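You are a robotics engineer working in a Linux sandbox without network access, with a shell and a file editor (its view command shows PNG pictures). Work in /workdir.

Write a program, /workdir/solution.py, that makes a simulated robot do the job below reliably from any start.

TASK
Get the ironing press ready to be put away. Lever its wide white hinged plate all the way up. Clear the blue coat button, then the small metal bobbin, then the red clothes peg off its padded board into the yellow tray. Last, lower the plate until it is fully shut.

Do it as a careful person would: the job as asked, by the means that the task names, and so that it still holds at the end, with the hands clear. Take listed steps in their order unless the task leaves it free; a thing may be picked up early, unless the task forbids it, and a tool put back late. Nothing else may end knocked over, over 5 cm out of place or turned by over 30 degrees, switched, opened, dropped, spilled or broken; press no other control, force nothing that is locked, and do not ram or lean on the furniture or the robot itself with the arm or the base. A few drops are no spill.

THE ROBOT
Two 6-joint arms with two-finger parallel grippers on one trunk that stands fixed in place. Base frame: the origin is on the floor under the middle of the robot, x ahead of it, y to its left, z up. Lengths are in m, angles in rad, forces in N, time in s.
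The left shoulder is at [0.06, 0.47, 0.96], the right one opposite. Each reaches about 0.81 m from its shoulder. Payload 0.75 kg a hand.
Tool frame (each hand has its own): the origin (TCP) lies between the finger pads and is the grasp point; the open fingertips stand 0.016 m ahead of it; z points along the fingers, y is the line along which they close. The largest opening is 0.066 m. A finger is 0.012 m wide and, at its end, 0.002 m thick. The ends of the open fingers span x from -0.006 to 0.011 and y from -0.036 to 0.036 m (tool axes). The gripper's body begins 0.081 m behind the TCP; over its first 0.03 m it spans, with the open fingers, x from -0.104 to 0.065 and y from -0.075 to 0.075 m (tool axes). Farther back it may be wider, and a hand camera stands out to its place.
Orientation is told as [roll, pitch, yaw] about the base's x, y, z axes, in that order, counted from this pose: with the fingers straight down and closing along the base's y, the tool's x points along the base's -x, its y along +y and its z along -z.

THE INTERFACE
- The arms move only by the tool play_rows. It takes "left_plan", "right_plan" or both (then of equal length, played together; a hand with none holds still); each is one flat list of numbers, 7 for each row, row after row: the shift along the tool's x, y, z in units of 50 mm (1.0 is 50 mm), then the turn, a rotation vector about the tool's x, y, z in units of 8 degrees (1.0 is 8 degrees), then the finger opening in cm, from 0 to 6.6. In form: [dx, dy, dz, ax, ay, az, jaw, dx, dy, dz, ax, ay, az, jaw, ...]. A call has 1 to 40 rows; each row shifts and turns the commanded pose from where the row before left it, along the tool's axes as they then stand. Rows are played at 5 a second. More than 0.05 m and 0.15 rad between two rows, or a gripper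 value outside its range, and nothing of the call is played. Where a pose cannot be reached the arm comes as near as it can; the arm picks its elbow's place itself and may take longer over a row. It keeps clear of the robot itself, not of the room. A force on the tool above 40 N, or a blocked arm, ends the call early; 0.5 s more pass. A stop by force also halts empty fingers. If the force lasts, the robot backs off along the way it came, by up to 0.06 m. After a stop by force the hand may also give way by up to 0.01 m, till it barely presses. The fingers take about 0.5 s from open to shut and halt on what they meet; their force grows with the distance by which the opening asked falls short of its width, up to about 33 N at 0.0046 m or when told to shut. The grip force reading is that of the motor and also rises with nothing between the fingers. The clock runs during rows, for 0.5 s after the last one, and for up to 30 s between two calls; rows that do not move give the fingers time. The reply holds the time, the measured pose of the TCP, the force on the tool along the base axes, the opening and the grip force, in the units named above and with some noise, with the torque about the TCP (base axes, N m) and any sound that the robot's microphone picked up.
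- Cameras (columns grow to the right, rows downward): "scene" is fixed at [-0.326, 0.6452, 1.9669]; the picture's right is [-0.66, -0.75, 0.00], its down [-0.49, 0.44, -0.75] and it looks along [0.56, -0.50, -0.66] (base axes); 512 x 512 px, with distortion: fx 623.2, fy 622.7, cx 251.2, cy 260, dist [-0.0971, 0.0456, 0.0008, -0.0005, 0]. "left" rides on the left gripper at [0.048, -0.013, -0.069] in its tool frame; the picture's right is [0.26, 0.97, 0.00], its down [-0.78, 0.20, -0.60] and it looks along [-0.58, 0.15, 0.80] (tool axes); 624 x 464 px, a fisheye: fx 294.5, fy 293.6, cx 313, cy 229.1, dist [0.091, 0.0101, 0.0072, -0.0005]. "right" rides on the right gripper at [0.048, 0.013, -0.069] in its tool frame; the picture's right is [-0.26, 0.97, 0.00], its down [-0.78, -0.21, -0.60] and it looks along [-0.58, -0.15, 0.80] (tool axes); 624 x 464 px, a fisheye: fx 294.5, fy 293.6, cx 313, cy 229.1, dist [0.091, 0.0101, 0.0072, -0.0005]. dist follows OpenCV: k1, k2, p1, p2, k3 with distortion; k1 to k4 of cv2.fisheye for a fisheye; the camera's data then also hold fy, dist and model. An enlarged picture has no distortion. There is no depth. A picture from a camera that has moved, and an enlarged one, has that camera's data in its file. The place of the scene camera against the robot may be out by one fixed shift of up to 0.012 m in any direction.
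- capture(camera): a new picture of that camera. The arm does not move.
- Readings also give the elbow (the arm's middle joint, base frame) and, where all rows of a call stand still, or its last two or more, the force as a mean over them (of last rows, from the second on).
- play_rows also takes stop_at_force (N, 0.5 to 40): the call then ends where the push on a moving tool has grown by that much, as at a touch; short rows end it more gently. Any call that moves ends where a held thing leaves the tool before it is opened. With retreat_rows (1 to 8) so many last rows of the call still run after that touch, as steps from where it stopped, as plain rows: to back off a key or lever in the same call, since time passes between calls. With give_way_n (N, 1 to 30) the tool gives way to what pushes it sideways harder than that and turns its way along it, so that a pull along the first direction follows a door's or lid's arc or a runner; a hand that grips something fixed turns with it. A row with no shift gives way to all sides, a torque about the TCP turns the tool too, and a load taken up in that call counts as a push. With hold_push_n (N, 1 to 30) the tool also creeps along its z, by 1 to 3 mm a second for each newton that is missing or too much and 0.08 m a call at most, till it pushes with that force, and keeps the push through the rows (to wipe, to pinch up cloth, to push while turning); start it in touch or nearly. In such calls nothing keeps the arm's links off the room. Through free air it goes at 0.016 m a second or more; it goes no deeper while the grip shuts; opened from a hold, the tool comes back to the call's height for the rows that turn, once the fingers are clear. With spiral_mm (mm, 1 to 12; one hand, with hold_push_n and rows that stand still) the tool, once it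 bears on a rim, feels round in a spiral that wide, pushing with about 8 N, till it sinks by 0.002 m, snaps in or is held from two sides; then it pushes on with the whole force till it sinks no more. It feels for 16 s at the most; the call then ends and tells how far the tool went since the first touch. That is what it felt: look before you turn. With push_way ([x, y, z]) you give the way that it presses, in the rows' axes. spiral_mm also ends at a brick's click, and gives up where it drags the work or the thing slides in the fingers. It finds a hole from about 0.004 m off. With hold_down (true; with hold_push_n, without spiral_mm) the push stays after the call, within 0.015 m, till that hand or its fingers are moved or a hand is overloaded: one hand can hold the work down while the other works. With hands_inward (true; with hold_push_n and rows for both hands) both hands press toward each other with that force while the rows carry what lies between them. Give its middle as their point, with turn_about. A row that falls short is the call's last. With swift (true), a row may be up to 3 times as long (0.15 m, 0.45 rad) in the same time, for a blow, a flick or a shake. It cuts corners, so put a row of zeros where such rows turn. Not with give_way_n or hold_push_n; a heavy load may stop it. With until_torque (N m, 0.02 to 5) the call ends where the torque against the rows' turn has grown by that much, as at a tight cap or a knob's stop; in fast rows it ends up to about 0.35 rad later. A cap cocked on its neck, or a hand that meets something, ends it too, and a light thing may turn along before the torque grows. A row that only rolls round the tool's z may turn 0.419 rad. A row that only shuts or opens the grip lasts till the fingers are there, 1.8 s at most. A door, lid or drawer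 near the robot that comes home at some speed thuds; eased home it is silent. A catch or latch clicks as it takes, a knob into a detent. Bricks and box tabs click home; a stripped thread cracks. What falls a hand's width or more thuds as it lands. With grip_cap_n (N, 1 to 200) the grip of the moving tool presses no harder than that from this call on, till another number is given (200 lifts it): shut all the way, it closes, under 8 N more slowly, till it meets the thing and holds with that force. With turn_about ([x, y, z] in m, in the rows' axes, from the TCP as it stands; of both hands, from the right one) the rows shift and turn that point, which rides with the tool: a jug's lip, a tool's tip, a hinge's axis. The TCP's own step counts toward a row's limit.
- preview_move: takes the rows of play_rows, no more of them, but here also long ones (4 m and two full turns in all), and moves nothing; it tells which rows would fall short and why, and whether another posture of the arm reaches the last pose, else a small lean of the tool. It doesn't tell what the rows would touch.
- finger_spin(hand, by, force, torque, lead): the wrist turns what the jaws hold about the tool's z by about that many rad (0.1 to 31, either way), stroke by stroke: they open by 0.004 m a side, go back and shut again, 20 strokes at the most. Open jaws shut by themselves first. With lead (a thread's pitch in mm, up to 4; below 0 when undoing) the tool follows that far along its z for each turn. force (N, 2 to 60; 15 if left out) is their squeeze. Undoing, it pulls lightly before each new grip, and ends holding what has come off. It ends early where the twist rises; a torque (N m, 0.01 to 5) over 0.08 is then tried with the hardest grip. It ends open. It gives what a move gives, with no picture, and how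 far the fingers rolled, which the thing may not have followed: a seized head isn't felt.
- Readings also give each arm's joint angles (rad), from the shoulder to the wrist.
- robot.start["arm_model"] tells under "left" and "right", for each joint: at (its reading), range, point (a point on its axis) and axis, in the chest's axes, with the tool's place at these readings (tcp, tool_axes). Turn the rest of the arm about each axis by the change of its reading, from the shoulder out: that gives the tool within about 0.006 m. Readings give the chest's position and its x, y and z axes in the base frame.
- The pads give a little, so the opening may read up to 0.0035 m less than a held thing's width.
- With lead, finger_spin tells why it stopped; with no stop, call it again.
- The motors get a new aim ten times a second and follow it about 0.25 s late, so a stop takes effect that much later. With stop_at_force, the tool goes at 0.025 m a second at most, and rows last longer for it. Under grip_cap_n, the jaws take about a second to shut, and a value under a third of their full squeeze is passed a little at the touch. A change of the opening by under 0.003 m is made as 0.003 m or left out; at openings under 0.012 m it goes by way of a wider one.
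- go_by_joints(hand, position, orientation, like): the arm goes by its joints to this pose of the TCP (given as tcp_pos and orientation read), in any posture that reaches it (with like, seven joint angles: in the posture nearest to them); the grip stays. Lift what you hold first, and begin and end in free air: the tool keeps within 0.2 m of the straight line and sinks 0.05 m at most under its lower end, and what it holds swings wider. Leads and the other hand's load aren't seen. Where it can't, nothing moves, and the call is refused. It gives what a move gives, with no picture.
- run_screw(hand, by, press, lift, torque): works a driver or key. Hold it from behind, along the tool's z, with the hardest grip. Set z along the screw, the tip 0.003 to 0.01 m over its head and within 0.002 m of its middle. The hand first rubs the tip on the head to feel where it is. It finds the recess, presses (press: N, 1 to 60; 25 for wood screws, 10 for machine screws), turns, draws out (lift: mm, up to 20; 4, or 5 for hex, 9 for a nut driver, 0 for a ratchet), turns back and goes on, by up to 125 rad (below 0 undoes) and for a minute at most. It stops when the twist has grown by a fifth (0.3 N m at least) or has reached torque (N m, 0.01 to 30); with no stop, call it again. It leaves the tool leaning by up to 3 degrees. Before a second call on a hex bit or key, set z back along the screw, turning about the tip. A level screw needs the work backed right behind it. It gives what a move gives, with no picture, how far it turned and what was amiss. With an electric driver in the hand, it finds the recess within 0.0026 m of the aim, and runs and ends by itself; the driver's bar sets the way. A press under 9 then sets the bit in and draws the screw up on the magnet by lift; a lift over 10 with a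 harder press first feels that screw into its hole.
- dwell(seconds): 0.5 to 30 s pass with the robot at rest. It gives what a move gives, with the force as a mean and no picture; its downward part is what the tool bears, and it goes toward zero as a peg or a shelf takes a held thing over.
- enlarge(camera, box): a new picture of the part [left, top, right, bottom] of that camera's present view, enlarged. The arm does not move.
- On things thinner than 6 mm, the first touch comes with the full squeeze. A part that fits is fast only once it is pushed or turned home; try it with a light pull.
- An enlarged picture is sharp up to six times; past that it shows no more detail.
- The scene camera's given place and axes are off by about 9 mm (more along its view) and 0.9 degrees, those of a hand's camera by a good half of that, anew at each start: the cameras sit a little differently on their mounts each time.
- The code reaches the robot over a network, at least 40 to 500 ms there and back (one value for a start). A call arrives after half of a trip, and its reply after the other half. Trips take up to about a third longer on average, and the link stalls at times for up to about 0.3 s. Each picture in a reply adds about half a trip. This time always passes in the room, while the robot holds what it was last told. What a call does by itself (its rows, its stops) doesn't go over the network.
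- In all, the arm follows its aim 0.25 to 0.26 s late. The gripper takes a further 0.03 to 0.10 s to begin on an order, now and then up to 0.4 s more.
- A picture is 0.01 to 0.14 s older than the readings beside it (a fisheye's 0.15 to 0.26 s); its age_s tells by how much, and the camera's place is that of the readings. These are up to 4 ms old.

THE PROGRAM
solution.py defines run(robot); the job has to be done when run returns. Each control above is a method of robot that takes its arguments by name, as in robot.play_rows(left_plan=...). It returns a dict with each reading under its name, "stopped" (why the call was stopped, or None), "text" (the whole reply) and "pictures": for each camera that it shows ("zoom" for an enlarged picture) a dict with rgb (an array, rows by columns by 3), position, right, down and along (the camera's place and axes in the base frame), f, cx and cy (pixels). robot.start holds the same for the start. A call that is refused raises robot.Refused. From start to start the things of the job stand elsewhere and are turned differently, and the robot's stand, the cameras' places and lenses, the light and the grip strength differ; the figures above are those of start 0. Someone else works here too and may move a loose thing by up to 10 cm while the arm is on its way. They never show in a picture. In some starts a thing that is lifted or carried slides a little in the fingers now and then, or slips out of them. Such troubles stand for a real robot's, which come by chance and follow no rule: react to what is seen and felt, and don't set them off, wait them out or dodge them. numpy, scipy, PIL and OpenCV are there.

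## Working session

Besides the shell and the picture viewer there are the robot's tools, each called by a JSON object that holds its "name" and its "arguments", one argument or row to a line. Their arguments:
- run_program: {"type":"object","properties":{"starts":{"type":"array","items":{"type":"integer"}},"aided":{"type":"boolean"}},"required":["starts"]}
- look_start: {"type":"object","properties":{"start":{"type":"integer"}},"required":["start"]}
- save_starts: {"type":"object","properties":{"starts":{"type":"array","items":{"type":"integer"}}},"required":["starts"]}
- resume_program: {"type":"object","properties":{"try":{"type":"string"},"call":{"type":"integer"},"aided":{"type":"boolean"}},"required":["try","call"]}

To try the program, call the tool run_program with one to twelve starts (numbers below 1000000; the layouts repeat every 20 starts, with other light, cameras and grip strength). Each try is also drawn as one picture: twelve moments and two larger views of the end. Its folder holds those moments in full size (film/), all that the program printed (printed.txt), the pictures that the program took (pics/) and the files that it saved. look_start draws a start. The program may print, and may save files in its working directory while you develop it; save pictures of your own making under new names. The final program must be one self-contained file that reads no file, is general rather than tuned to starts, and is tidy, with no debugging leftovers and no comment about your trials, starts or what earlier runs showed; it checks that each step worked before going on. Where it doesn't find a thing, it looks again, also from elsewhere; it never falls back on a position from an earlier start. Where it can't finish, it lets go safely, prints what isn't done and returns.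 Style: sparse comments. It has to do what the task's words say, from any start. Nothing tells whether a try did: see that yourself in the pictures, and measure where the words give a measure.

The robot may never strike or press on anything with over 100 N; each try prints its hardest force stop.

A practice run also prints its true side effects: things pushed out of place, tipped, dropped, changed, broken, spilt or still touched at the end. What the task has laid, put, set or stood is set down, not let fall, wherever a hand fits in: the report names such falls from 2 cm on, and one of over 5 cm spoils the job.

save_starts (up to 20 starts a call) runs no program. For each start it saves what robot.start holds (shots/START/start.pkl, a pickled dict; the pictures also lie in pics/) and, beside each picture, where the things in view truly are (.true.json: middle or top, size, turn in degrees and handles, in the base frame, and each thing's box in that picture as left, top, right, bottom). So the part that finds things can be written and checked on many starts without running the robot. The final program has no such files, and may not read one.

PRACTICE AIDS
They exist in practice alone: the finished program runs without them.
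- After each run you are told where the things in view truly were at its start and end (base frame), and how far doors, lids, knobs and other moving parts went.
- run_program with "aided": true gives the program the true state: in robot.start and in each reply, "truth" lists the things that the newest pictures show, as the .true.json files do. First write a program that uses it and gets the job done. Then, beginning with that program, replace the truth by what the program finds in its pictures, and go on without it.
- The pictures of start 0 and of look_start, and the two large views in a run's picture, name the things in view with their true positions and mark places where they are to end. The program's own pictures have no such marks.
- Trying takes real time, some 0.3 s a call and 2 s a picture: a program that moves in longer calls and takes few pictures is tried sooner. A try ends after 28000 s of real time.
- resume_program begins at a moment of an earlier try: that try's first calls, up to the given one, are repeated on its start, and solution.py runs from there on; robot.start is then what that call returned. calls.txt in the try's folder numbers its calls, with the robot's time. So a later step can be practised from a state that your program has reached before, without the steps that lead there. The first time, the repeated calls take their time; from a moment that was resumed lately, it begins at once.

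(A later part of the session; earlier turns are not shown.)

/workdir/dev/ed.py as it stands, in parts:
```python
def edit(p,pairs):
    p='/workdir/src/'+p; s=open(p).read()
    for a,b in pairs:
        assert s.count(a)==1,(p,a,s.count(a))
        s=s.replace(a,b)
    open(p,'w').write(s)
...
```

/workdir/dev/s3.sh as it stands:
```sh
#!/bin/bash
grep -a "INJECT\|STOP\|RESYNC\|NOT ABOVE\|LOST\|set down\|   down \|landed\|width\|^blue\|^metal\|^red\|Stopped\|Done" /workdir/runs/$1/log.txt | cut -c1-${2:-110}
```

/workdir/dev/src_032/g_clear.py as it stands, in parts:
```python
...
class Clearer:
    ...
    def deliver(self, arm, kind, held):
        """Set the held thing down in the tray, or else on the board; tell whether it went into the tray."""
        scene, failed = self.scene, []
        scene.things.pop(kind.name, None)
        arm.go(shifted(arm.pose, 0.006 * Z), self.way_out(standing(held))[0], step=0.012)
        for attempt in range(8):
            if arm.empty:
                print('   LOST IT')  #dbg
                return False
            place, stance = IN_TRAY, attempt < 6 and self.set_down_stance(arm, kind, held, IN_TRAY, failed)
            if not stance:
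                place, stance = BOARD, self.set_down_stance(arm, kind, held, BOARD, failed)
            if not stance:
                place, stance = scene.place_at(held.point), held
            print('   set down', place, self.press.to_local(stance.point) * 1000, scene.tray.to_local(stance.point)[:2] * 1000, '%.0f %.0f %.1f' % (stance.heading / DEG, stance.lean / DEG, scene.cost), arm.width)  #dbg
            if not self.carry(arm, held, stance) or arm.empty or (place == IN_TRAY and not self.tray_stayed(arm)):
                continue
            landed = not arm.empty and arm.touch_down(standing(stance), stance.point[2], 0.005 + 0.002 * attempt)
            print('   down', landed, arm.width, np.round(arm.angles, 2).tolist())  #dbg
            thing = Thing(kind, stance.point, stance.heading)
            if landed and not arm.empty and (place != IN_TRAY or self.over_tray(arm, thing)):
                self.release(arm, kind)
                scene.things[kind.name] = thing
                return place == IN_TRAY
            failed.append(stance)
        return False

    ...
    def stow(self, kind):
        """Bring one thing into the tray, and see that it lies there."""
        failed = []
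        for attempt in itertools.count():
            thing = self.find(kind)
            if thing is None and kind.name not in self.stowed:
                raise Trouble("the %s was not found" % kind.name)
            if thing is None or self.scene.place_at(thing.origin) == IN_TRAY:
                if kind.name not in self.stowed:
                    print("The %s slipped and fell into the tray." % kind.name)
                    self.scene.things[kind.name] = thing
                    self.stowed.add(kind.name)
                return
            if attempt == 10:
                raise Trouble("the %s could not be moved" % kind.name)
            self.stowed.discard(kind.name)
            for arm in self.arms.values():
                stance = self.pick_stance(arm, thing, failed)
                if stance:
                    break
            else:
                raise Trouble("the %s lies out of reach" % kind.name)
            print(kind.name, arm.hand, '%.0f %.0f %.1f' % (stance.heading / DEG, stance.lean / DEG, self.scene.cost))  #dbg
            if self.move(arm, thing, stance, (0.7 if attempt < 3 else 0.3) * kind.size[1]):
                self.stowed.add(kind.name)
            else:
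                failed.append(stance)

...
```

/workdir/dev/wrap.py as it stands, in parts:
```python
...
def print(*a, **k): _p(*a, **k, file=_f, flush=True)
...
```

{"name": "resume_program", "arguments": {
  "try": "033_start58",
  "call": 64,
  "aided": true
}}

```text
start 58: the program ran to its end; ended at 106 s after 2 calls; force stops 0; side effects: coat button was let fall 3 cm into its place; picture: runs/037_start58/film.png
truly, at the start (base frame, m): ironing press plate middle [0.54, -0.04, 0.998], turned to 25.0 degrees (shut 0.0, open 60.0); coat button middle [0.47, -0.02, 0.887], turned 90.0 degrees; battery tray middle [0.34, 0.16, 0.811], turned 90.0 degrees; empty bobbin middle [0.46, 0.06, 0.891], turned 90.0 degrees; clothes peg middle [0.445, 0.15, 0.89], turned 90.0 degrees; sewing machine stitch dial middle [0.498, 0.53, 1.0], turned to 0.0 degrees (shut 0.0, open 180.0); red thread spool middle [0.59, 0.53, 1.106], turned 90.0 degrees; sewing machine handwheel middle [0.57, 0.468, 1.02], turned to 0.0 degrees (shut 0.0, open 360.0); sewing machine run switch middle [0.497, 0.53, 0.905], turned to -0.0 degrees (shut 0.0, open 50.0); bobbin winder spindle middle [0.58, 0.65, 1.083], turned to 0.0 degrees (shut 0.0, open 360.0); sewing machine middle [0.545, 0.71, 0.97], turned -90.0 degrees
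truly, at the end (base frame, m): ironing press plate middle [0.598, -0.04, 1.086], turned to 59.8 degrees (shut 0.0, open 60.0); coat button middle [0.397, -0.028, 0.887], turned 67.0 degrees; battery tray middle [0.34, 0.16, 0.811], turned 90.0 degrees; empty bobbin middle [0.46, 0.06, 0.891], turned 90.0 degrees; clothes peg middle [0.445, 0.15, 0.89], turned 90.0 degrees; ironing press middle [0.57, -0.04, 0.875], turned -90.0 degrees; ironing press heating shoe middle [0.569, -0.04, 1.076], turned to 1.2 degrees (shut -2.0, open 2.0); right sewing drawer middle [0.456, 0.0, 0.684], slid to 0.0 (shut 0.0, open 0.32)
truly, parts that move: ironing press plate turns from 0 (shut) to 60 (open) degrees: 25 at the start, 25 to 59.8 on the way, 59.8 at the end; sewing machine stitch dial turns from 0 (shut) to 180 (open) degrees: 0 at the start, 0 to 0 on the way, 0 at the end; sewing machine handwheel turns from 0 (shut) to 360 (open) degrees: 0 at the start, 0 to 0 on the way, 0 at the end; sewing machine run switch turns from 0 (shut) to 50 (open) degrees: -0 at the start, -0 to -0 on the way, -0 at the end; bobbin winder spindle turns from 0 (shut) to 360 (open) degrees: 0 at the start, 0 to 0 on the way, 0 at the end; ironing press heating shoe turns from -2 (shut) to 2 (open) degrees: 1.2 at the start, 1.2 to 1.2 on the way, 1.2 at the end; right sewing drawer slides from 0 (shut) to 320 (open) mm: 0 at the start, 0 to 0 on the way, 0 at the end
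0 100.4 0.0202 32.3 [0.3615, 0.1404, 0.8591] None
1 105.5 0.0 25.6 [0.4249, -0.0169, 0.9406] stopped in row 20 (left hand): the held thing left the tool; the commanded pose is now the measured one
```

```bash
cd /workdir && cd dev && python - <<'E'
from ed import edit
edit('g_clear.py', [
 ("""                print('   LOST IT')  #dbg
""", """                print("The %s slipped out of the fingers." % kind.name)
"""),
 ('"The %s slipped and fell into the tray."', '"The %s fell into the tray."'),
])
E
cd .. && sed -i 's/LOST/slipped/' dev/s3.sh && bash dev/build.sh && python dev/lint.py && sed -n 1,400p solution.py
```

```text
unused ['run']
double blanks [] lines 1453
long []
dbg []
"""Open the ironing press, clear its board into the tray, and shut it again."""
import itertools
from collections import namedtuple
from copy import copy

import cv2
import numpy as np
from scipy.optimize import least_squares
from scipy.spatial.transform import Rotation

DEG = np.pi / 180
X, Y, Z = np.eye(3)
TOOL_DOWN = np.diag([-1.0, 1.0, -1.0])

# Fingertips in the tool frame.
TIP_Z, TIP_NEAR, TIP_FAR = 0.016, 0.0075, -0.0025
OPEN = 0.066
TOOL_ERROR = np.array([0.005, 0.005, 0.005, 1.6 * DEG, 1.8 * DEG, 2.6 * DEG])

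# The press in its own frame: origin in the middle of the board's top, x towards the hinge.
BOARD_X, BOARD_Y, BOARD_THICK, BOARD_ROUND = 0.14, 0.30, 0.022, 0.008
HINGE = np.array([0.18, 0.0, 0.065])
TABLE_Z = -0.085
PLATE_TRAVEL = 60 * DEG
AJAR = 25 * DEG  # assumed for what the plate hides, until its angle is measured

# The plate as it lies when shut, from the hinge.
BAR = np.array([-0.3646, 0.0, -0.032])
BAR_HALF = 0.10
PLATE_LOW, PLATE_HIGH = np.array([-0.32, -0.30, -0.065]), np.array([-0.04, 0.30, -0.012])
SHOE_DROOP = 1 * DEG


class Trouble(Exception):
    pass


def unit(v):
    v = np.asarray(v, float)
    return v / (np.linalg.norm(v, axis=-1, keepdims=True) + 1e-12)


def rot(vector):
    return Rotation.from_rotvec(vector).as_matrix()


def rotvec(matrix):
    return Rotation.from_matrix(matrix).as_rotvec()


def line(a, b, count):
    return np.linspace(np.asarray(a, float), np.asarray(b, float), count)


def level_grid(xs, ys, height=0.0):
    return np.stack(np.meshgrid(xs, ys, [height], indexing="ij"), -1)[:, :, 0]


def leaning(heading, lean, spin=0.0):
    """Tool axes with the fingers down, leaning towards heading, and spun about the vertical."""
    return rot(Z * heading) @ rot(-Y * lean) @ rot(Z * spin) @ TOOL_DOWN


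def read_pose(reply, hand):
    turn = Rotation.from_euler("xyz", reply[hand + "_orientation"]).as_matrix()
    return np.array(reply[hand + "_tcp_pos"], float), turn @ TOOL_DOWN


def true_pose(pose, error):
    """A read pose corrected by a shift (base axes) and a turn (tool axes)."""
    return pose[0] + error[:3], pose[1] @ rot(error[3:])


def box_distance(points, low, high):
    """Distance from a box, below zero inside it."""
    beyond = np.maximum(low - points, points - high)
    return np.linalg.norm(np.maximum(beyond, 0), axis=-1) + np.minimum(beyond.max(-1), 0)


class Frame:
    """A level frame."""

    def __init__(self, origin, yaw):
        self.origin, self.yaw, self.axes = np.array(origin, float), yaw, rot(Z * yaw)

    def to_base(self, points):
        return np.asarray(points) @ self.axes.T + self.origin

    def to_local(self, points):
        return (np.asarray(points) - self.origin) @ self.axes


class Press(Frame):
    def __init__(self, origin, yaw, angle=None):
        super().__init__(origin, yaw)
        self.angle = angle

    def from_plate(self, points, angle):
        return self.to_base(np.asarray(points) @ rot(Y * angle).T + HINGE)

    def to_plate(self, points, angle):
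        return (self.to_local(points) - HINGE) @ rot(Y * angle)

    def tangent(self, angle):
        """The way the bar goes as the plate opens."""
        return self.axes @ rot(Y * angle) @ unit(np.cross(Y, BAR))

    def angle_at(self, bar_point):
        arm = self.to_local(bar_point) - HINGE
        return np.arctan2(arm[2], -arm[0]) - np.arctan2(BAR[2], -BAR[0])


class View:
    """A hand camera's picture together with the tool pose it was taken from."""

    def __init__(self, picture, pose, opening, mount, error):
        self.picture, self.pose, self.opening = picture, pose, opening
        self.mount, self.error = mount.copy(), error.copy()
        self.rgb = picture["rgb"].astype(np.float32)
        self.focal = np.array([picture["f"], picture.get("fy", picture["f"])])
        self.centre = np.array([picture["cx"], picture["cy"]])
        self.dist = picture["dist"] if picture.get("model") == "fisheye" else None
        u, _, vt = np.linalg.svd(np.array([picture[k] for k in ("right", "down", "along")]).T)
        self.seat = pose[1].T @ (np.array(picture["position"]) - pose[0]), pose[1].T @ u @ vt

    def camera_in_tool(self, mount=None):
        mount = self.mount if mount is None else mount
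        return self.seat[0] + mount[:3], rot(mount[3:]) @ self.seat[1]

    def camera(self, error=None):
        p, axes = true_pose(self.pose, self.error if error is None else error)
        place, turn = self.camera_in_tool()
        return p + axes @ place, axes @ turn

    def project(self, points, camera=None):
        place, axes = camera or self.camera()
        q = (np.asarray(points) - place) @ axes
        if self.dist is None:
            return q[..., :2] / np.maximum(q[..., 2:], 1e-6) * self.focal + self.centre
        radius = np.linalg.norm(q[..., :2], axis=-1, keepdims=True) + 1e-12
        angle = np.minimum(np.arctan2(radius, q[..., 2:]), 1.5)
        return q[..., :2] / radius * self.bend(angle) * self.focal + self.centre

    def bend(self, angle):
        return angle * np.polyval([*self.dist[::-1], 1.0], angle ** 2)

    def free(self):
        """Mask of the pixels that show neither the fingers nor the lens's dark corners."""
        height, width = self.rgb.shape[:2]
        mask = np.ones((height, width), np.float32)
        if self.dist is not None:
            v, u = np.mgrid[:height, :width]
            mask[np.hypot(u - self.centre[0], v - self.centre[1]) > 1.2 * self.focal[0]] = 0
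        for side in (-1, 1):
            hull = FINGER_HULL * [1, side, 1] + [0, side * self.opening / 2, 0]
            wires = np.concatenate([line(a, hull, 8).reshape(-1, 3) for a in hull[:, None] + 0 * hull])
            pixels = np.clip(self.project(wires, self.camera_in_tool()), -3000, 3000)
            cv2.fillConvexPoly(mask, cv2.convexHull(pixels.astype(np.int32)), 0)
        return cv2.erode(mask, np.ones((5, 5), np.uint8), borderValue=0)


FINGER_HULL = np.array([
    [TIP_NEAR, 0, TIP_Z], [TIP_FAR, 0, TIP_Z], [TIP_NEAR, 0.0015, TIP_Z],
    [-0.027, 0.006, -0.048], [0.0135, 0.029, -0.032], [0.022, 0.004, -0.048],
    [0.0, 0.05, -0.048], [-0.015, 0.02, -0.068], [0.02, 0.03, -0.068]])


def sample(image, pixels):
    pixels = np.asarray(pixels, np.float32)
    flat = pixels.reshape(-1, pixels.shape[-2], 2)
    values = cv2.remap(image, flat[..., 0], flat[..., 1], cv2.INTER_LINEAR)
    return values.reshape(pixels.shape[:-1] + image.shape[2:])


def blueness(rgb):
    return np.log((rgb[..., 2] + 8) / (rgb[..., 0] + 8))


def grey(rgb):
    return rgb.mean(-1)


def find_edges(view, points, normals, reach, accept, camera=None, free=None, side=3.0):
    """Search across an expected outline; return the edge pixels, their normals and which count."""
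    pixels = view.project(points, camera)
    across = unit(view.project(points + 1e-4 * normals, camera) - pixels)
    along = across[:, ::-1] * [1, -1]
    steps = np.arange(-reach - side, reach + side + 0.1, 0.5)
    track = pixels[:, None] + steps[:, None] * across[:, None]
    colours = np.mean([sample(view.rgb, track + k * along[:, None]) for k in (-2, -1, 0, 1, 2)], 0)
    colours = cv2.GaussianBlur(colours, (7, 1), 1.0)
    n = int(2 * side)
    inside, outside = colours[:, :-2 * n], colours[:, 2 * n:]
    slope = (colours[:, n + 1:1 - n] - colours[:, n - 1:-1 - n]) * unit(outside - inside)
    score = np.maximum(slope.sum(-1), 0) * accept(inside, outside)
    visible = sample(np.ones(view.rgb.shape[:2], np.float32) if free is None else free, track) > 0.99
    score *= visible[:, :-2 * n] & visible[:, 2 * n:]
    rows = np.arange(len(points))
    best = np.clip((score * (1 - 0.3 * (steps[n:-n] / reach) ** 2)).argmax(1), 1, score.shape[1] - 2)
    before, peak, after = (score[rows, best + k] for k in (-1, 0, 1))
    good = (peak > 3) & (before > 0) & (after > 0) & (peak >= np.maximum(before, after))
    shift = 0.25 * (before - after) / np.minimum(before - 2 * peak + after, -1e-6)
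    offset = steps[n:-n][best] + np.clip(shift, -0.25, 0.25)
    return pixels + offset[:, None] * across, across, good


def misfit(view, points, edges, camera):
    pixels, across, good = edges
    return ((view.project(points, camera) - pixels) * across).sum(1)[good]


def solve(residuals, guess, prior, spread, scale):
    """Least squares on softened pixel residuals with a Gaussian prior: the solution and its covariance."""
    def total(x):
        r = residuals(x) / scale
        return np.r_[np.sign(r) * np.sqrt(np.log1p(r * r)) * 0.6, (x - prior) / spread]
    fit = least_squares(total, guess, x_scale=spread, max_nfev=25)
    return fit.x, np.linalg.inv(fit.jac.T @ fit.jac)


def finger_outline(opening):
    points, normals = [], []
    for side in (-1, 1):
        flip, shift = np.array([1, side, 1]), Y * side * opening / 2
        near, far = np.array([TIP_NEAR, 0, TIP_Z]), np.array([TIP_FAR, 0, TIP_Z])
        inner, outer = np.array([-0.382, 0.098, -1]), np.array([0.124, 0.584, -1])
        for a, b in ((near - 0.002 * X, far + 0.002 * X),
                     (far + 0.002 * inner, far + 0.02 * inner),
                     (near + 0.0015 * Y + 0.002 * outer, near + 0.0015 * Y + 0.018 * outer)):
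            points.append(line(a, b, 10) * flip + shift)
            normals.append(np.tile(unit((b - a) * flip), (10, 1)))
    return np.concatenate(points), np.concatenate(normals)


def fit_mount(views):
    """Where the camera truly sits on its gripper, from the outlines of the fingertips."""
    def against_light(inside, outside):
        return (grey(inside) < 110) & (grey(outside) > 1.25 * grey(inside) + 15)

    mount, outlines = np.zeros(6), []
    for view in views:
        points, directions = finger_outline(view.opening)
        normals = unit(np.cross(directions, points - view.seat[0]))
        cores = np.array([0.002, 0.004, 0.0]) + Y * view.opening / 2
        cores = cores * np.stack([np.ones(len(points)), np.sign(points[:, 1]), np.ones(len(points))], 1)
        outlines.append((points, normals * np.sign(((points - cores) * normals).sum(1))[:, None]))
    spread = np.r_[[0.004] * 3, [0.3 * DEG] * 3]
    for reach, scale in ((24, 6), (12, 2), (5, 0.8), (3, 0.5)):
        edges = [find_edges(v, *o, reach * v.focal[0] / 300, against_light, v.camera_in_tool(mount))
                 for v, o in zip(views, outlines)]

        def residuals(m):
            return np.concatenate([misfit(v, o[0], e, v.camera_in_tool(m))
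                                   for v, o, e in zip(views, outlines, edges)])
        mount = solve(residuals, mount, 0, spread, scale)[0]
    return mount


SIDE_POINTS = 60, 40, 40, 40  # front, left, right and back of the board


def guess_press(views, heights):
    """Coarse pose of the board at one of these heights: a bluish oblong with less blue before it and at both ends."""
    step, w = 0.008, BOARD_Y
    strips = [(0, 0.04, -w, w), (0, 0.1, -w, 0.04 - w), (0, 0.1, w - 0.04, w),
              (-0.05, -0.01, -w, w), (0, 0.1, -w - 0.04, -w), (0, 0.1, w, w + 0.04)]
    layers = [np.dstack([np.clip(blueness(v.rgb), -0.25, 0.3), np.ones(v.rgb.shape[:2])]) * v.free()[..., None]
              for v in views]
    grid = level_grid(np.arange(0.0, 1.0, step), np.arange(-0.9, 0.9, step))
    best = (0.3, None)
    for height in heights:
        for yaw in np.arange(-24, 25, 6) * DEG:
            points = Press(Z * height, yaw).to_base(grid)
            score = 0
            for view, layer in zip(views, layers):
                sums = cv2.integral(sample(layer, view.project(points)))
                means = np.array([strip_mean(sums, np.round(np.array(strip) / step).astype(int)) for strip in strips])
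                score = score + np.tanh(np.nan_to_num(means[:3] - means[3:]) / 0.15).mean(0) / len(views)
            i = np.unravel_index(score.argmax(), score.shape)
            if score[i] > best[0]:
                best = (score[i], Press(points[i] + rot(Z * yaw) @ X * BOARD_X, yaw, AJAR))
    return best[1]


def strip_mean(sums, strip):
    """Mean of the seen values in a box of these offsets around every cell of an integral image."""
    rows, columns = (np.clip(np.arange(n - 1) + ends[:, None], 0, n - 1)
                     for n, ends in zip(sums.shape, strip.reshape(2, 2)))
    band = sums[rows[1]] - sums[rows[0]]
    total, seen = np.moveaxis(band[:, columns[1]] - band[:, columns[0]], -1, 0)
    return np.where(seen > 0.25 * np.prod(strip[1::2] - strip[::2]), total / np.maximum(seen, 1), np.nan)


def hidden_by_plate(press, eye, points):
    """Which points the shoe and its hood hide, or nearly hide, from the eye."""
    a, b = press.to_plate(eye, press.angle), press.to_plate(points, press.angle)
    along = np.where(abs(b - a) < 1e-9, 1e-9, b - a)
    low, high = (PLATE_LOW - 0.008 - a) / along, (PLATE_HIGH + 0.008 - a) / along
    enter, leave = np.minimum(low, high).max(-1), np.maximum(low, high).min(-1)
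    return (enter < leave) & (enter < 1) & (leave > 0)


def board_outline(press, eye):
    """Points and normals of the rounded board's silhouette, in the press's frame."""
    seen_from = press.to_local(eye)
    x, y = BOARD_X - BOARD_ROUND, BOARD_Y - BOARD_ROUND
    points, normals = [], []
    sides = (([-x, -y, 0], [-x, y, 0], -X), ([-x, y, 0], [x, y, 0], Y),
             ([-x, -y, 0], [x, -y, 0], -Y), ([x, -y, 0], [x, y, 0], X))
    for (a, b, out), count in zip(sides, SIDE_POINTS):
        core = line(a, b, count + 4)[2:-2] - BOARD_ROUND * Z
        if (seen_from - core[0]) @ out > BOARD_ROUND:
            core[:, 2] = BOARD_ROUND - BOARD_THICK
        normal = unit(np.cross(np.subtract(b, a), core - seen_from))
        normal *= np.sign(normal @ out)[:, None]
        points.append(core + BOARD_ROUND * normal)
        normals.append(normal)
    return np.concatenate(points), np.concatenate(normals)


def leaves_board(inside, outside):
    return (blueness(inside) - blueness(outside) > 0.06) & (grey(outside) > 0.5 * grey(inside))


def board_edges(view, press, reach, free):
    eye = view.camera()[0]
    points, normals = board_outline(press, eye)
    placed = press.to_base(points)
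    pixels, across, good = find_edges(view, placed, normals @ press.axes.T, reach, leaves_board, free=free)
    return points, (pixels, across, good & ~hidden_by_plate(press, eye, placed))


def fit_press(views, press):
    """Fit the board's pose together with each view's tool error."""
    masks = [view.free() for view in views]
    prior = np.concatenate([press.origin, [press.yaw]] + [view.error for view in views])
    spread = np.concatenate([[0.05, 0.05, 0.05, 0.2]] + [TOOL_ERROR] * len(views))
    x = prior
    for reach, scale in ((30, 8), (16, 3), (8, 1), (4, 0.6)):
        found = [board_edges(view, press, reach, mask) for view, mask in zip(views, masks)]

        def residuals(x):
            trial = Press(x[:3], x[3])
            return np.concatenate([misfit(view, trial.to_base(points), edges, view.camera(error))
                                   for view, (points, edges), error in zip(views, found, x[4:].reshape(-1, 6))])
        x = solve(residuals, x, prior, spread, scale)[0]
        press = Press(x[:3], x[3], press.angle)
        for view, error in zip(views, x[4:].reshape(-1, 6)):
            view.error = error
    return press


def agreement(view, press):
    """The shares of the board's front and two ends where a view shows an edge with cloth inside it."""
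    free = view.free()
    points, (pixels, across, good) = board_edges(view, press, 5, free)
    expected = view.project(press.to_base(points))
    in_sight = (sample(free, expected) > 0.99) & ~hidden_by_plate(press, view.camera()[0], press.to_base(points))
    inside = sample(blueness(cv2.blur(view.rgb, (3, 3))), view.project(press.to_base(points * [0.9, 0.94, 0])))
    on_cloth = inside > np.median(inside[:SIDE_POINTS[0]]) - 0.15
    agrees = good & on_cloth & (abs(((expected - pixels) * across).sum(1)) < 1.5)
    sides = np.split(np.arange(len(points)), np.cumsum(SIDE_POINTS))[:3]
    return [np.sum((agrees & in_sight)[side]) / max(in_sight[side].sum(), 8) for side in sides]


def search_press(views):
    """Fit from guesses at several heights. One view must confirm both ends, as the near ones fit any height."""
    best = (0.55, None)
    for low in np.arange(0.72, 1.0, 0.06):
        guess, trials = guess_press(views, low + np.array([0, 0.02, 0.04])), [copy(view) for view in views]
        if guess is None:
            continue
        press = fit_press(trials, guess)
        shares = np.array([agreement(view, press) for view in trials])
        if (shares > 0.55).all(1).any() and shares.mean() > best[0]:
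            best = shares.mean(), press
    return best[1]


def fit_error(view, press, prior, modes):
    """How much of each mode of tool error the board's outline shows, with the covariance; None if it doesn't fit."""
    free, amounts = view.free(), np.linalg.solve(modes, view.error - prior)
    first = np.clip(800 * np.linalg.norm(modes[3:]), 10, 30)
    for reach, scale in ((first, first / 4), (8, 2), (4, 0.7)):
        points, edges = board_edges(view, press, reach, free)

        def residuals(trial):
            return misfit(view, press.to_base(points), edges, view.camera(prior + modes @ trial))
        amounts, covariance = solve(residuals, amounts, 0, np.ones(6), scale)
        view.error = prior + modes @ amounts
    if np.sum(abs(residuals(amounts)) < 1) < 20 or np.linalg.norm(amounts) > 5:
        view.error = prior
        return None
    return amounts, covariance


def tipping(view, press):
    """By how much the board's front edge shows the press to be tipped back over its rear foot."""
    points, (pixels, across, good) = board_edges(view, press, 10, view.free())
    front = pixels, across, good & (np.arange(len(points)) < SIDE_POINTS[0])
```

```bash
cd /workdir && sleep 2; sed -n 401,560p solution.py; echo ......; sed -n '/^class Stance/,/^GRIP_ASIDE/p' solution.py | head -220
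```

```text
    foot = HINGE * X + TABLE_Z * Z
    level, tipped = (misfit(view, press.to_base((points - foot) @ rot(Y * turn).T + foot), front, None)
                     for turn in (0, DEG))
    return DEG * np.median(level / (level - tipped)) if len(level) > 10 else 0.0


def board_cover(view, press):
    """A function that tells how much of the board looks covered though a given plate would leave it bare."""
    grid = np.meshgrid(np.linspace(-0.12, 0.12, 13), np.linspace(-0.25, 0.25, 9), [0])
    points = press.to_base(np.stack(grid, -1).reshape(-1, 3))
    pixels, eye = view.project(points), view.camera()[0]
    blue = sample(blueness(cv2.blur(view.rgb, (5, 5))), pixels)
    covered = (blue < np.percentile(blue, 80) - 0.15) & (sample(view.free(), pixels) > 0.99)
    return lambda trial: np.mean(covered & ~hidden_by_plate(trial, eye, points))


def plate_angle(views, press, low, high):
    """The plate's angle between two bounds, or None: its front shows a metal strip, a dark gap and the white hood."""
    angles = np.arange(low, high, 0.1 * DEG)
    heights = np.array([-0.077, -0.067, -0.059, -0.048, -0.040, -0.035, -0.030, -0.025])
    front = np.stack(np.broadcast_arrays(PLATE_LOW[0] + 0.003 * (heights[:, None] > -0.05),
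                                         np.linspace(-0.27, 0.27, 40), heights[:, None]), -1)
    total, weight = 0, 1e-6
    for view in views:
        wrongly_bare = board_cover(view, press)
        pixels = view.project([press.from_plate(front, angle) for angle in angles])
        seen = (sample(view.free(), pixels) > 0.99).all(1)
        lights = sample(cv2.GaussianBlur(np.log(grey(view.rgb) + 20), (0, 0), 0.6), pixels)
        below, strip, gap, hood = lights[:, :2].max(1), lights[:, 2], lights[:, 3], lights[:, 4:].min(1)
        eye = np.array([press.to_plate(view.camera()[0], angle) for angle in angles]) - PLATE_LOW
        from_below = np.clip(4 * eye[:, 2:] / eye[:, :1] - 0.5, 0, 1)
        fits_below = np.tanh(2 * (strip - below)) + np.tanh(2 * (hood - below))
        fits_above = np.tanh(hood - gap) + np.tanh(2 * (hood - below)) / 2 + np.tanh(2 * (strip - gap)) / 4
        fits = from_below * fits_below + (1 - from_below) * fits_above
        wrong = np.array([wrongly_bare(Press(press.origin, press.yaw, angle)) for angle in angles])
        fits -= 4 * (wrong - wrong.min())[:, None]
        total, weight = total + (seen * fits).sum(1), weight + np.maximum(seen.sum(1), 8)
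    score = total / weight
    best = score.argmax()
    return angles[best] + SHOE_DROOP * from_below[best, 0] if score[best] > 0.4 else None


def ramp(value, low, high):
    return np.clip((value - low) / (high - low), 0, 1)


def redness(rgb):
    return np.log((rgb[..., 0] + 8) / (rgb[..., 1] + 8))


def looks_blue(rgb, seen, _):
    """Nearer to violet than the board's cloth, which holds under glare too."""
    tint = np.log((rgb[..., 2] + 8) / (rgb[..., 1] + 8))
    return ramp(tint - max(np.median(tint[seen]), 0), 0.1, 0.22) * ramp(blueness(rgb), 0.2, 0.35)


def looks_red(rgb, *_):
    return ramp(redness(rgb), 0.5, 0.9)


def looks_yellow(rgb, *_):
    return ramp(-blueness(rgb), 0.6, 1.0) * (1 - ramp(redness(rgb), 0.4, 0.6))


def looks_metal(rgb, seen, step):
    """Neither blue, red nor yellow, and unlike the surface around it."""
    rgb = cv2.GaussianBlur(rgb, (0, 0), 0.0007 / step)
    filled = np.where(seen[..., None], rgb, np.median(rgb[seen], 0)).astype(np.uint8)
    around = cv2.medianBlur(filled, int(0.03 / step) * 2 + 1).astype(np.float32)
    unlike = abs(np.log((grey(rgb) + 8) / (grey(around) + 8))) + 2 * abs(blueness(rgb) - blueness(around))
    coloured = np.maximum(looks_blue(rgb, seen, step), looks_red(rgb))
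    coloured = cv2.dilate(coloured, np.ones((int(0.004 / step) | 1,) * 2))
    return ramp(unlike, 0.15, 0.55) * (1 - coloured) * (1 - looks_yellow(rgb))


def looks_foreign(rgb, seen, _):
    """Greyer or bluer than the tray."""
    return ramp(blueness(rgb) - np.median(blueness(rgb)[seen]), 0.3, 0.9)


Kind = namedtuple("Kind", "name size round looks least_score")
BUTTON = Kind("blue coat button", np.array([0.022, 0.022, 0.004]), True, looks_blue, 0.35)
BOBBIN = Kind("metal bobbin", np.array([0.021, 0.021, 0.012]), True, looks_metal, 0.45)
PEG = Kind("red clothes peg", np.array([0.074, 0.014, 0.011]), False, looks_red, 0.25)
TRAY = Kind("yellow tray", np.array([0.130, 0.100, 0.022]), False, looks_yellow, 0.4)
LUMP = Kind("lump", np.array([0.012, 0.012, 0.012]), True, looks_foreign, 0.33)
LOOSE = BUTTON, BOBBIN, PEG


class Thing(Frame):
    """A thing's origin is the middle of its foot; x runs along its length."""

    def __init__(self, kind, origin, yaw, score=1.0):
        super().__init__(origin, yaw)
        self.kind, self.score = kind, score

    def distance(self, points):
        local, size = self.to_local(points), self.kind.size
        if self.kind.round:
            local = np.stack([np.hypot(local[..., 0], local[..., 1]), 0 * local[..., 1], local[..., 2]], -1)
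        return box_distance(local, size * [-0.5, -0.5, 0], size * [0.5, 0.5, 1])

    def outline(self):
        """Points around the thing's foot and top."""
        size = self.kind.size
        if self.kind.round:
            ring = rot(np.outer(np.arange(8) * np.pi / 4, Z)) @ X
        else:
            ring = level_grid(np.linspace(-1, 1, 7), [-1, 1]).reshape(-1, 3)
        return self.to_base(np.vstack([ring * size / 2, ring * size / 2 + size * Z]))


def template(kind, yaw, step):
    """Weights that sum to one on a thing's top view and to minus one on a rim around it."""
    rim = 0.008 + 0.05 * kind.size[0]
    reach = np.arange(int((np.hypot(*kind.size[:2]) / 2 + rim) / step) + 1) * step
    across = np.r_[-reach[:0:-1], reach]
    away = Thing(kind, np.zeros(3), yaw).distance(level_grid(across, across, kind.size[2] / 2))
    inside, around = away <= 0, (away > 0) & (away < rim)
    return (inside / inside.sum() - around / around.sum()).astype(np.float32)


def likely_yaws(evidence):
    outlines = cv2.findContours((evidence.T > 0).astype(np.uint8), cv2.RETR_EXTERNAL, cv2.CHAIN_APPROX_SIMPLE)[0]
    outlines = sorted(outlines, key=cv2.contourArea, reverse=True)[:3]
    large = [o for o in outlines if cv2.contourArea(o) > 0.2 * cv2.contourArea(outlines[0])]
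    return [cv2.minAreaRect(o)[2] * DEG - turn for o in large for turn in (0, np.pi / 2)]


def locate(view, kind, centre, reach, surface, others=(), yaws=None):
    """Find a thing on the level of centre, apart from the others; surface tells which points of that level count."""
    step = max(0.0005, reach / 200, kind.size[1] / 80)
    across = np.arange(-reach - kind.size[0], reach + kind.size[0], step)
    grid = level_grid(across, across) + centre
    eye, free, layers = view.camera()[0], view.free(), []
    for height in (0.0015, kind.size[2] - 0.0015):
        points = grid + height * Z
        pixels = view.project(points)
        behind = eye + (points - eye) * (eye[2] - centre[2]) / max(eye[2] - centre[2] - height, 1e-3)
        seen = (sample(free, pixels) > 0.99) & surface(behind, eye)
        if not seen.any():
            return None
        layers.append(((kind.looks(sample(view.rgb, pixels), seen, step) - 0.5) * seen).astype(np.float32))
    best, near = None, (abs(grid - centre) <= reach).all(-1)
    for other in others:
        near &= other.distance(grid) > 0.004
    for yaw in [0.0] if kind.round else yaws or likely_yaws(layers[1]):
        scores = cv2.filter2D(np.min(layers, 0), -1, template(kind, yaw, step), borderType=cv2.BORDER_CONSTANT) * near
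        peak = np.unravel_index(scores.argmax(), scores.shape)
        if scores[peak] > (best.score if best else kind.least_score):
            best = Thing(kind, grid[peak], yaw, scores[peak])
    return best


FRICTION_LAG, MOST_LAG = np.array([0.005, 0.013, 0.008, 0.003, 0.007, 0.005]), 0.04
SOFTNESS = 1 / np.array([150, 125, 300, 70, 110, np.inf])
BIAS_SPREAD = np.r_[[0.02, 0.012, 0.012], [0.8 * DEG] * 3, np.array([1.2, 0.8, 0.8, 2.2, 2.2, 2.2]) * DEG]
BIAS_DRIFT = np.r_[[0.002] * 3, [0.6 * DEG] * 3, np.zeros(6)]
VIEW_SLACK = np.r_[[0.0005] * 3, [0.15 * DEG] * 3]

......
```

```bash
cd /workdir && grep -n "print(" solution.py && cd dev && timeout 550 python smoke.py 033_start58 ../solution.py 2>&1 | tail -5; cd .. && cp solution.py dev/solution_038.py && rm -rf dev/src_038 && cp -r src dev/src_038
```

```text
1345:                print("The %s slipped out of the fingers." % kind.name)
1391:                    print("The %s fell into the tray." % kind.name)
1451:        print("Done: the button, the bobbin and the peg are in the tray, and the press is shut.")
1453:        print("Stopped because %s. Not done: %s." % (trouble, "; ".join(to_do)))
reached 147 of 148 calls 147 | Done: the button, the bobbin and the peg are in the tray, and the press is shut.
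```

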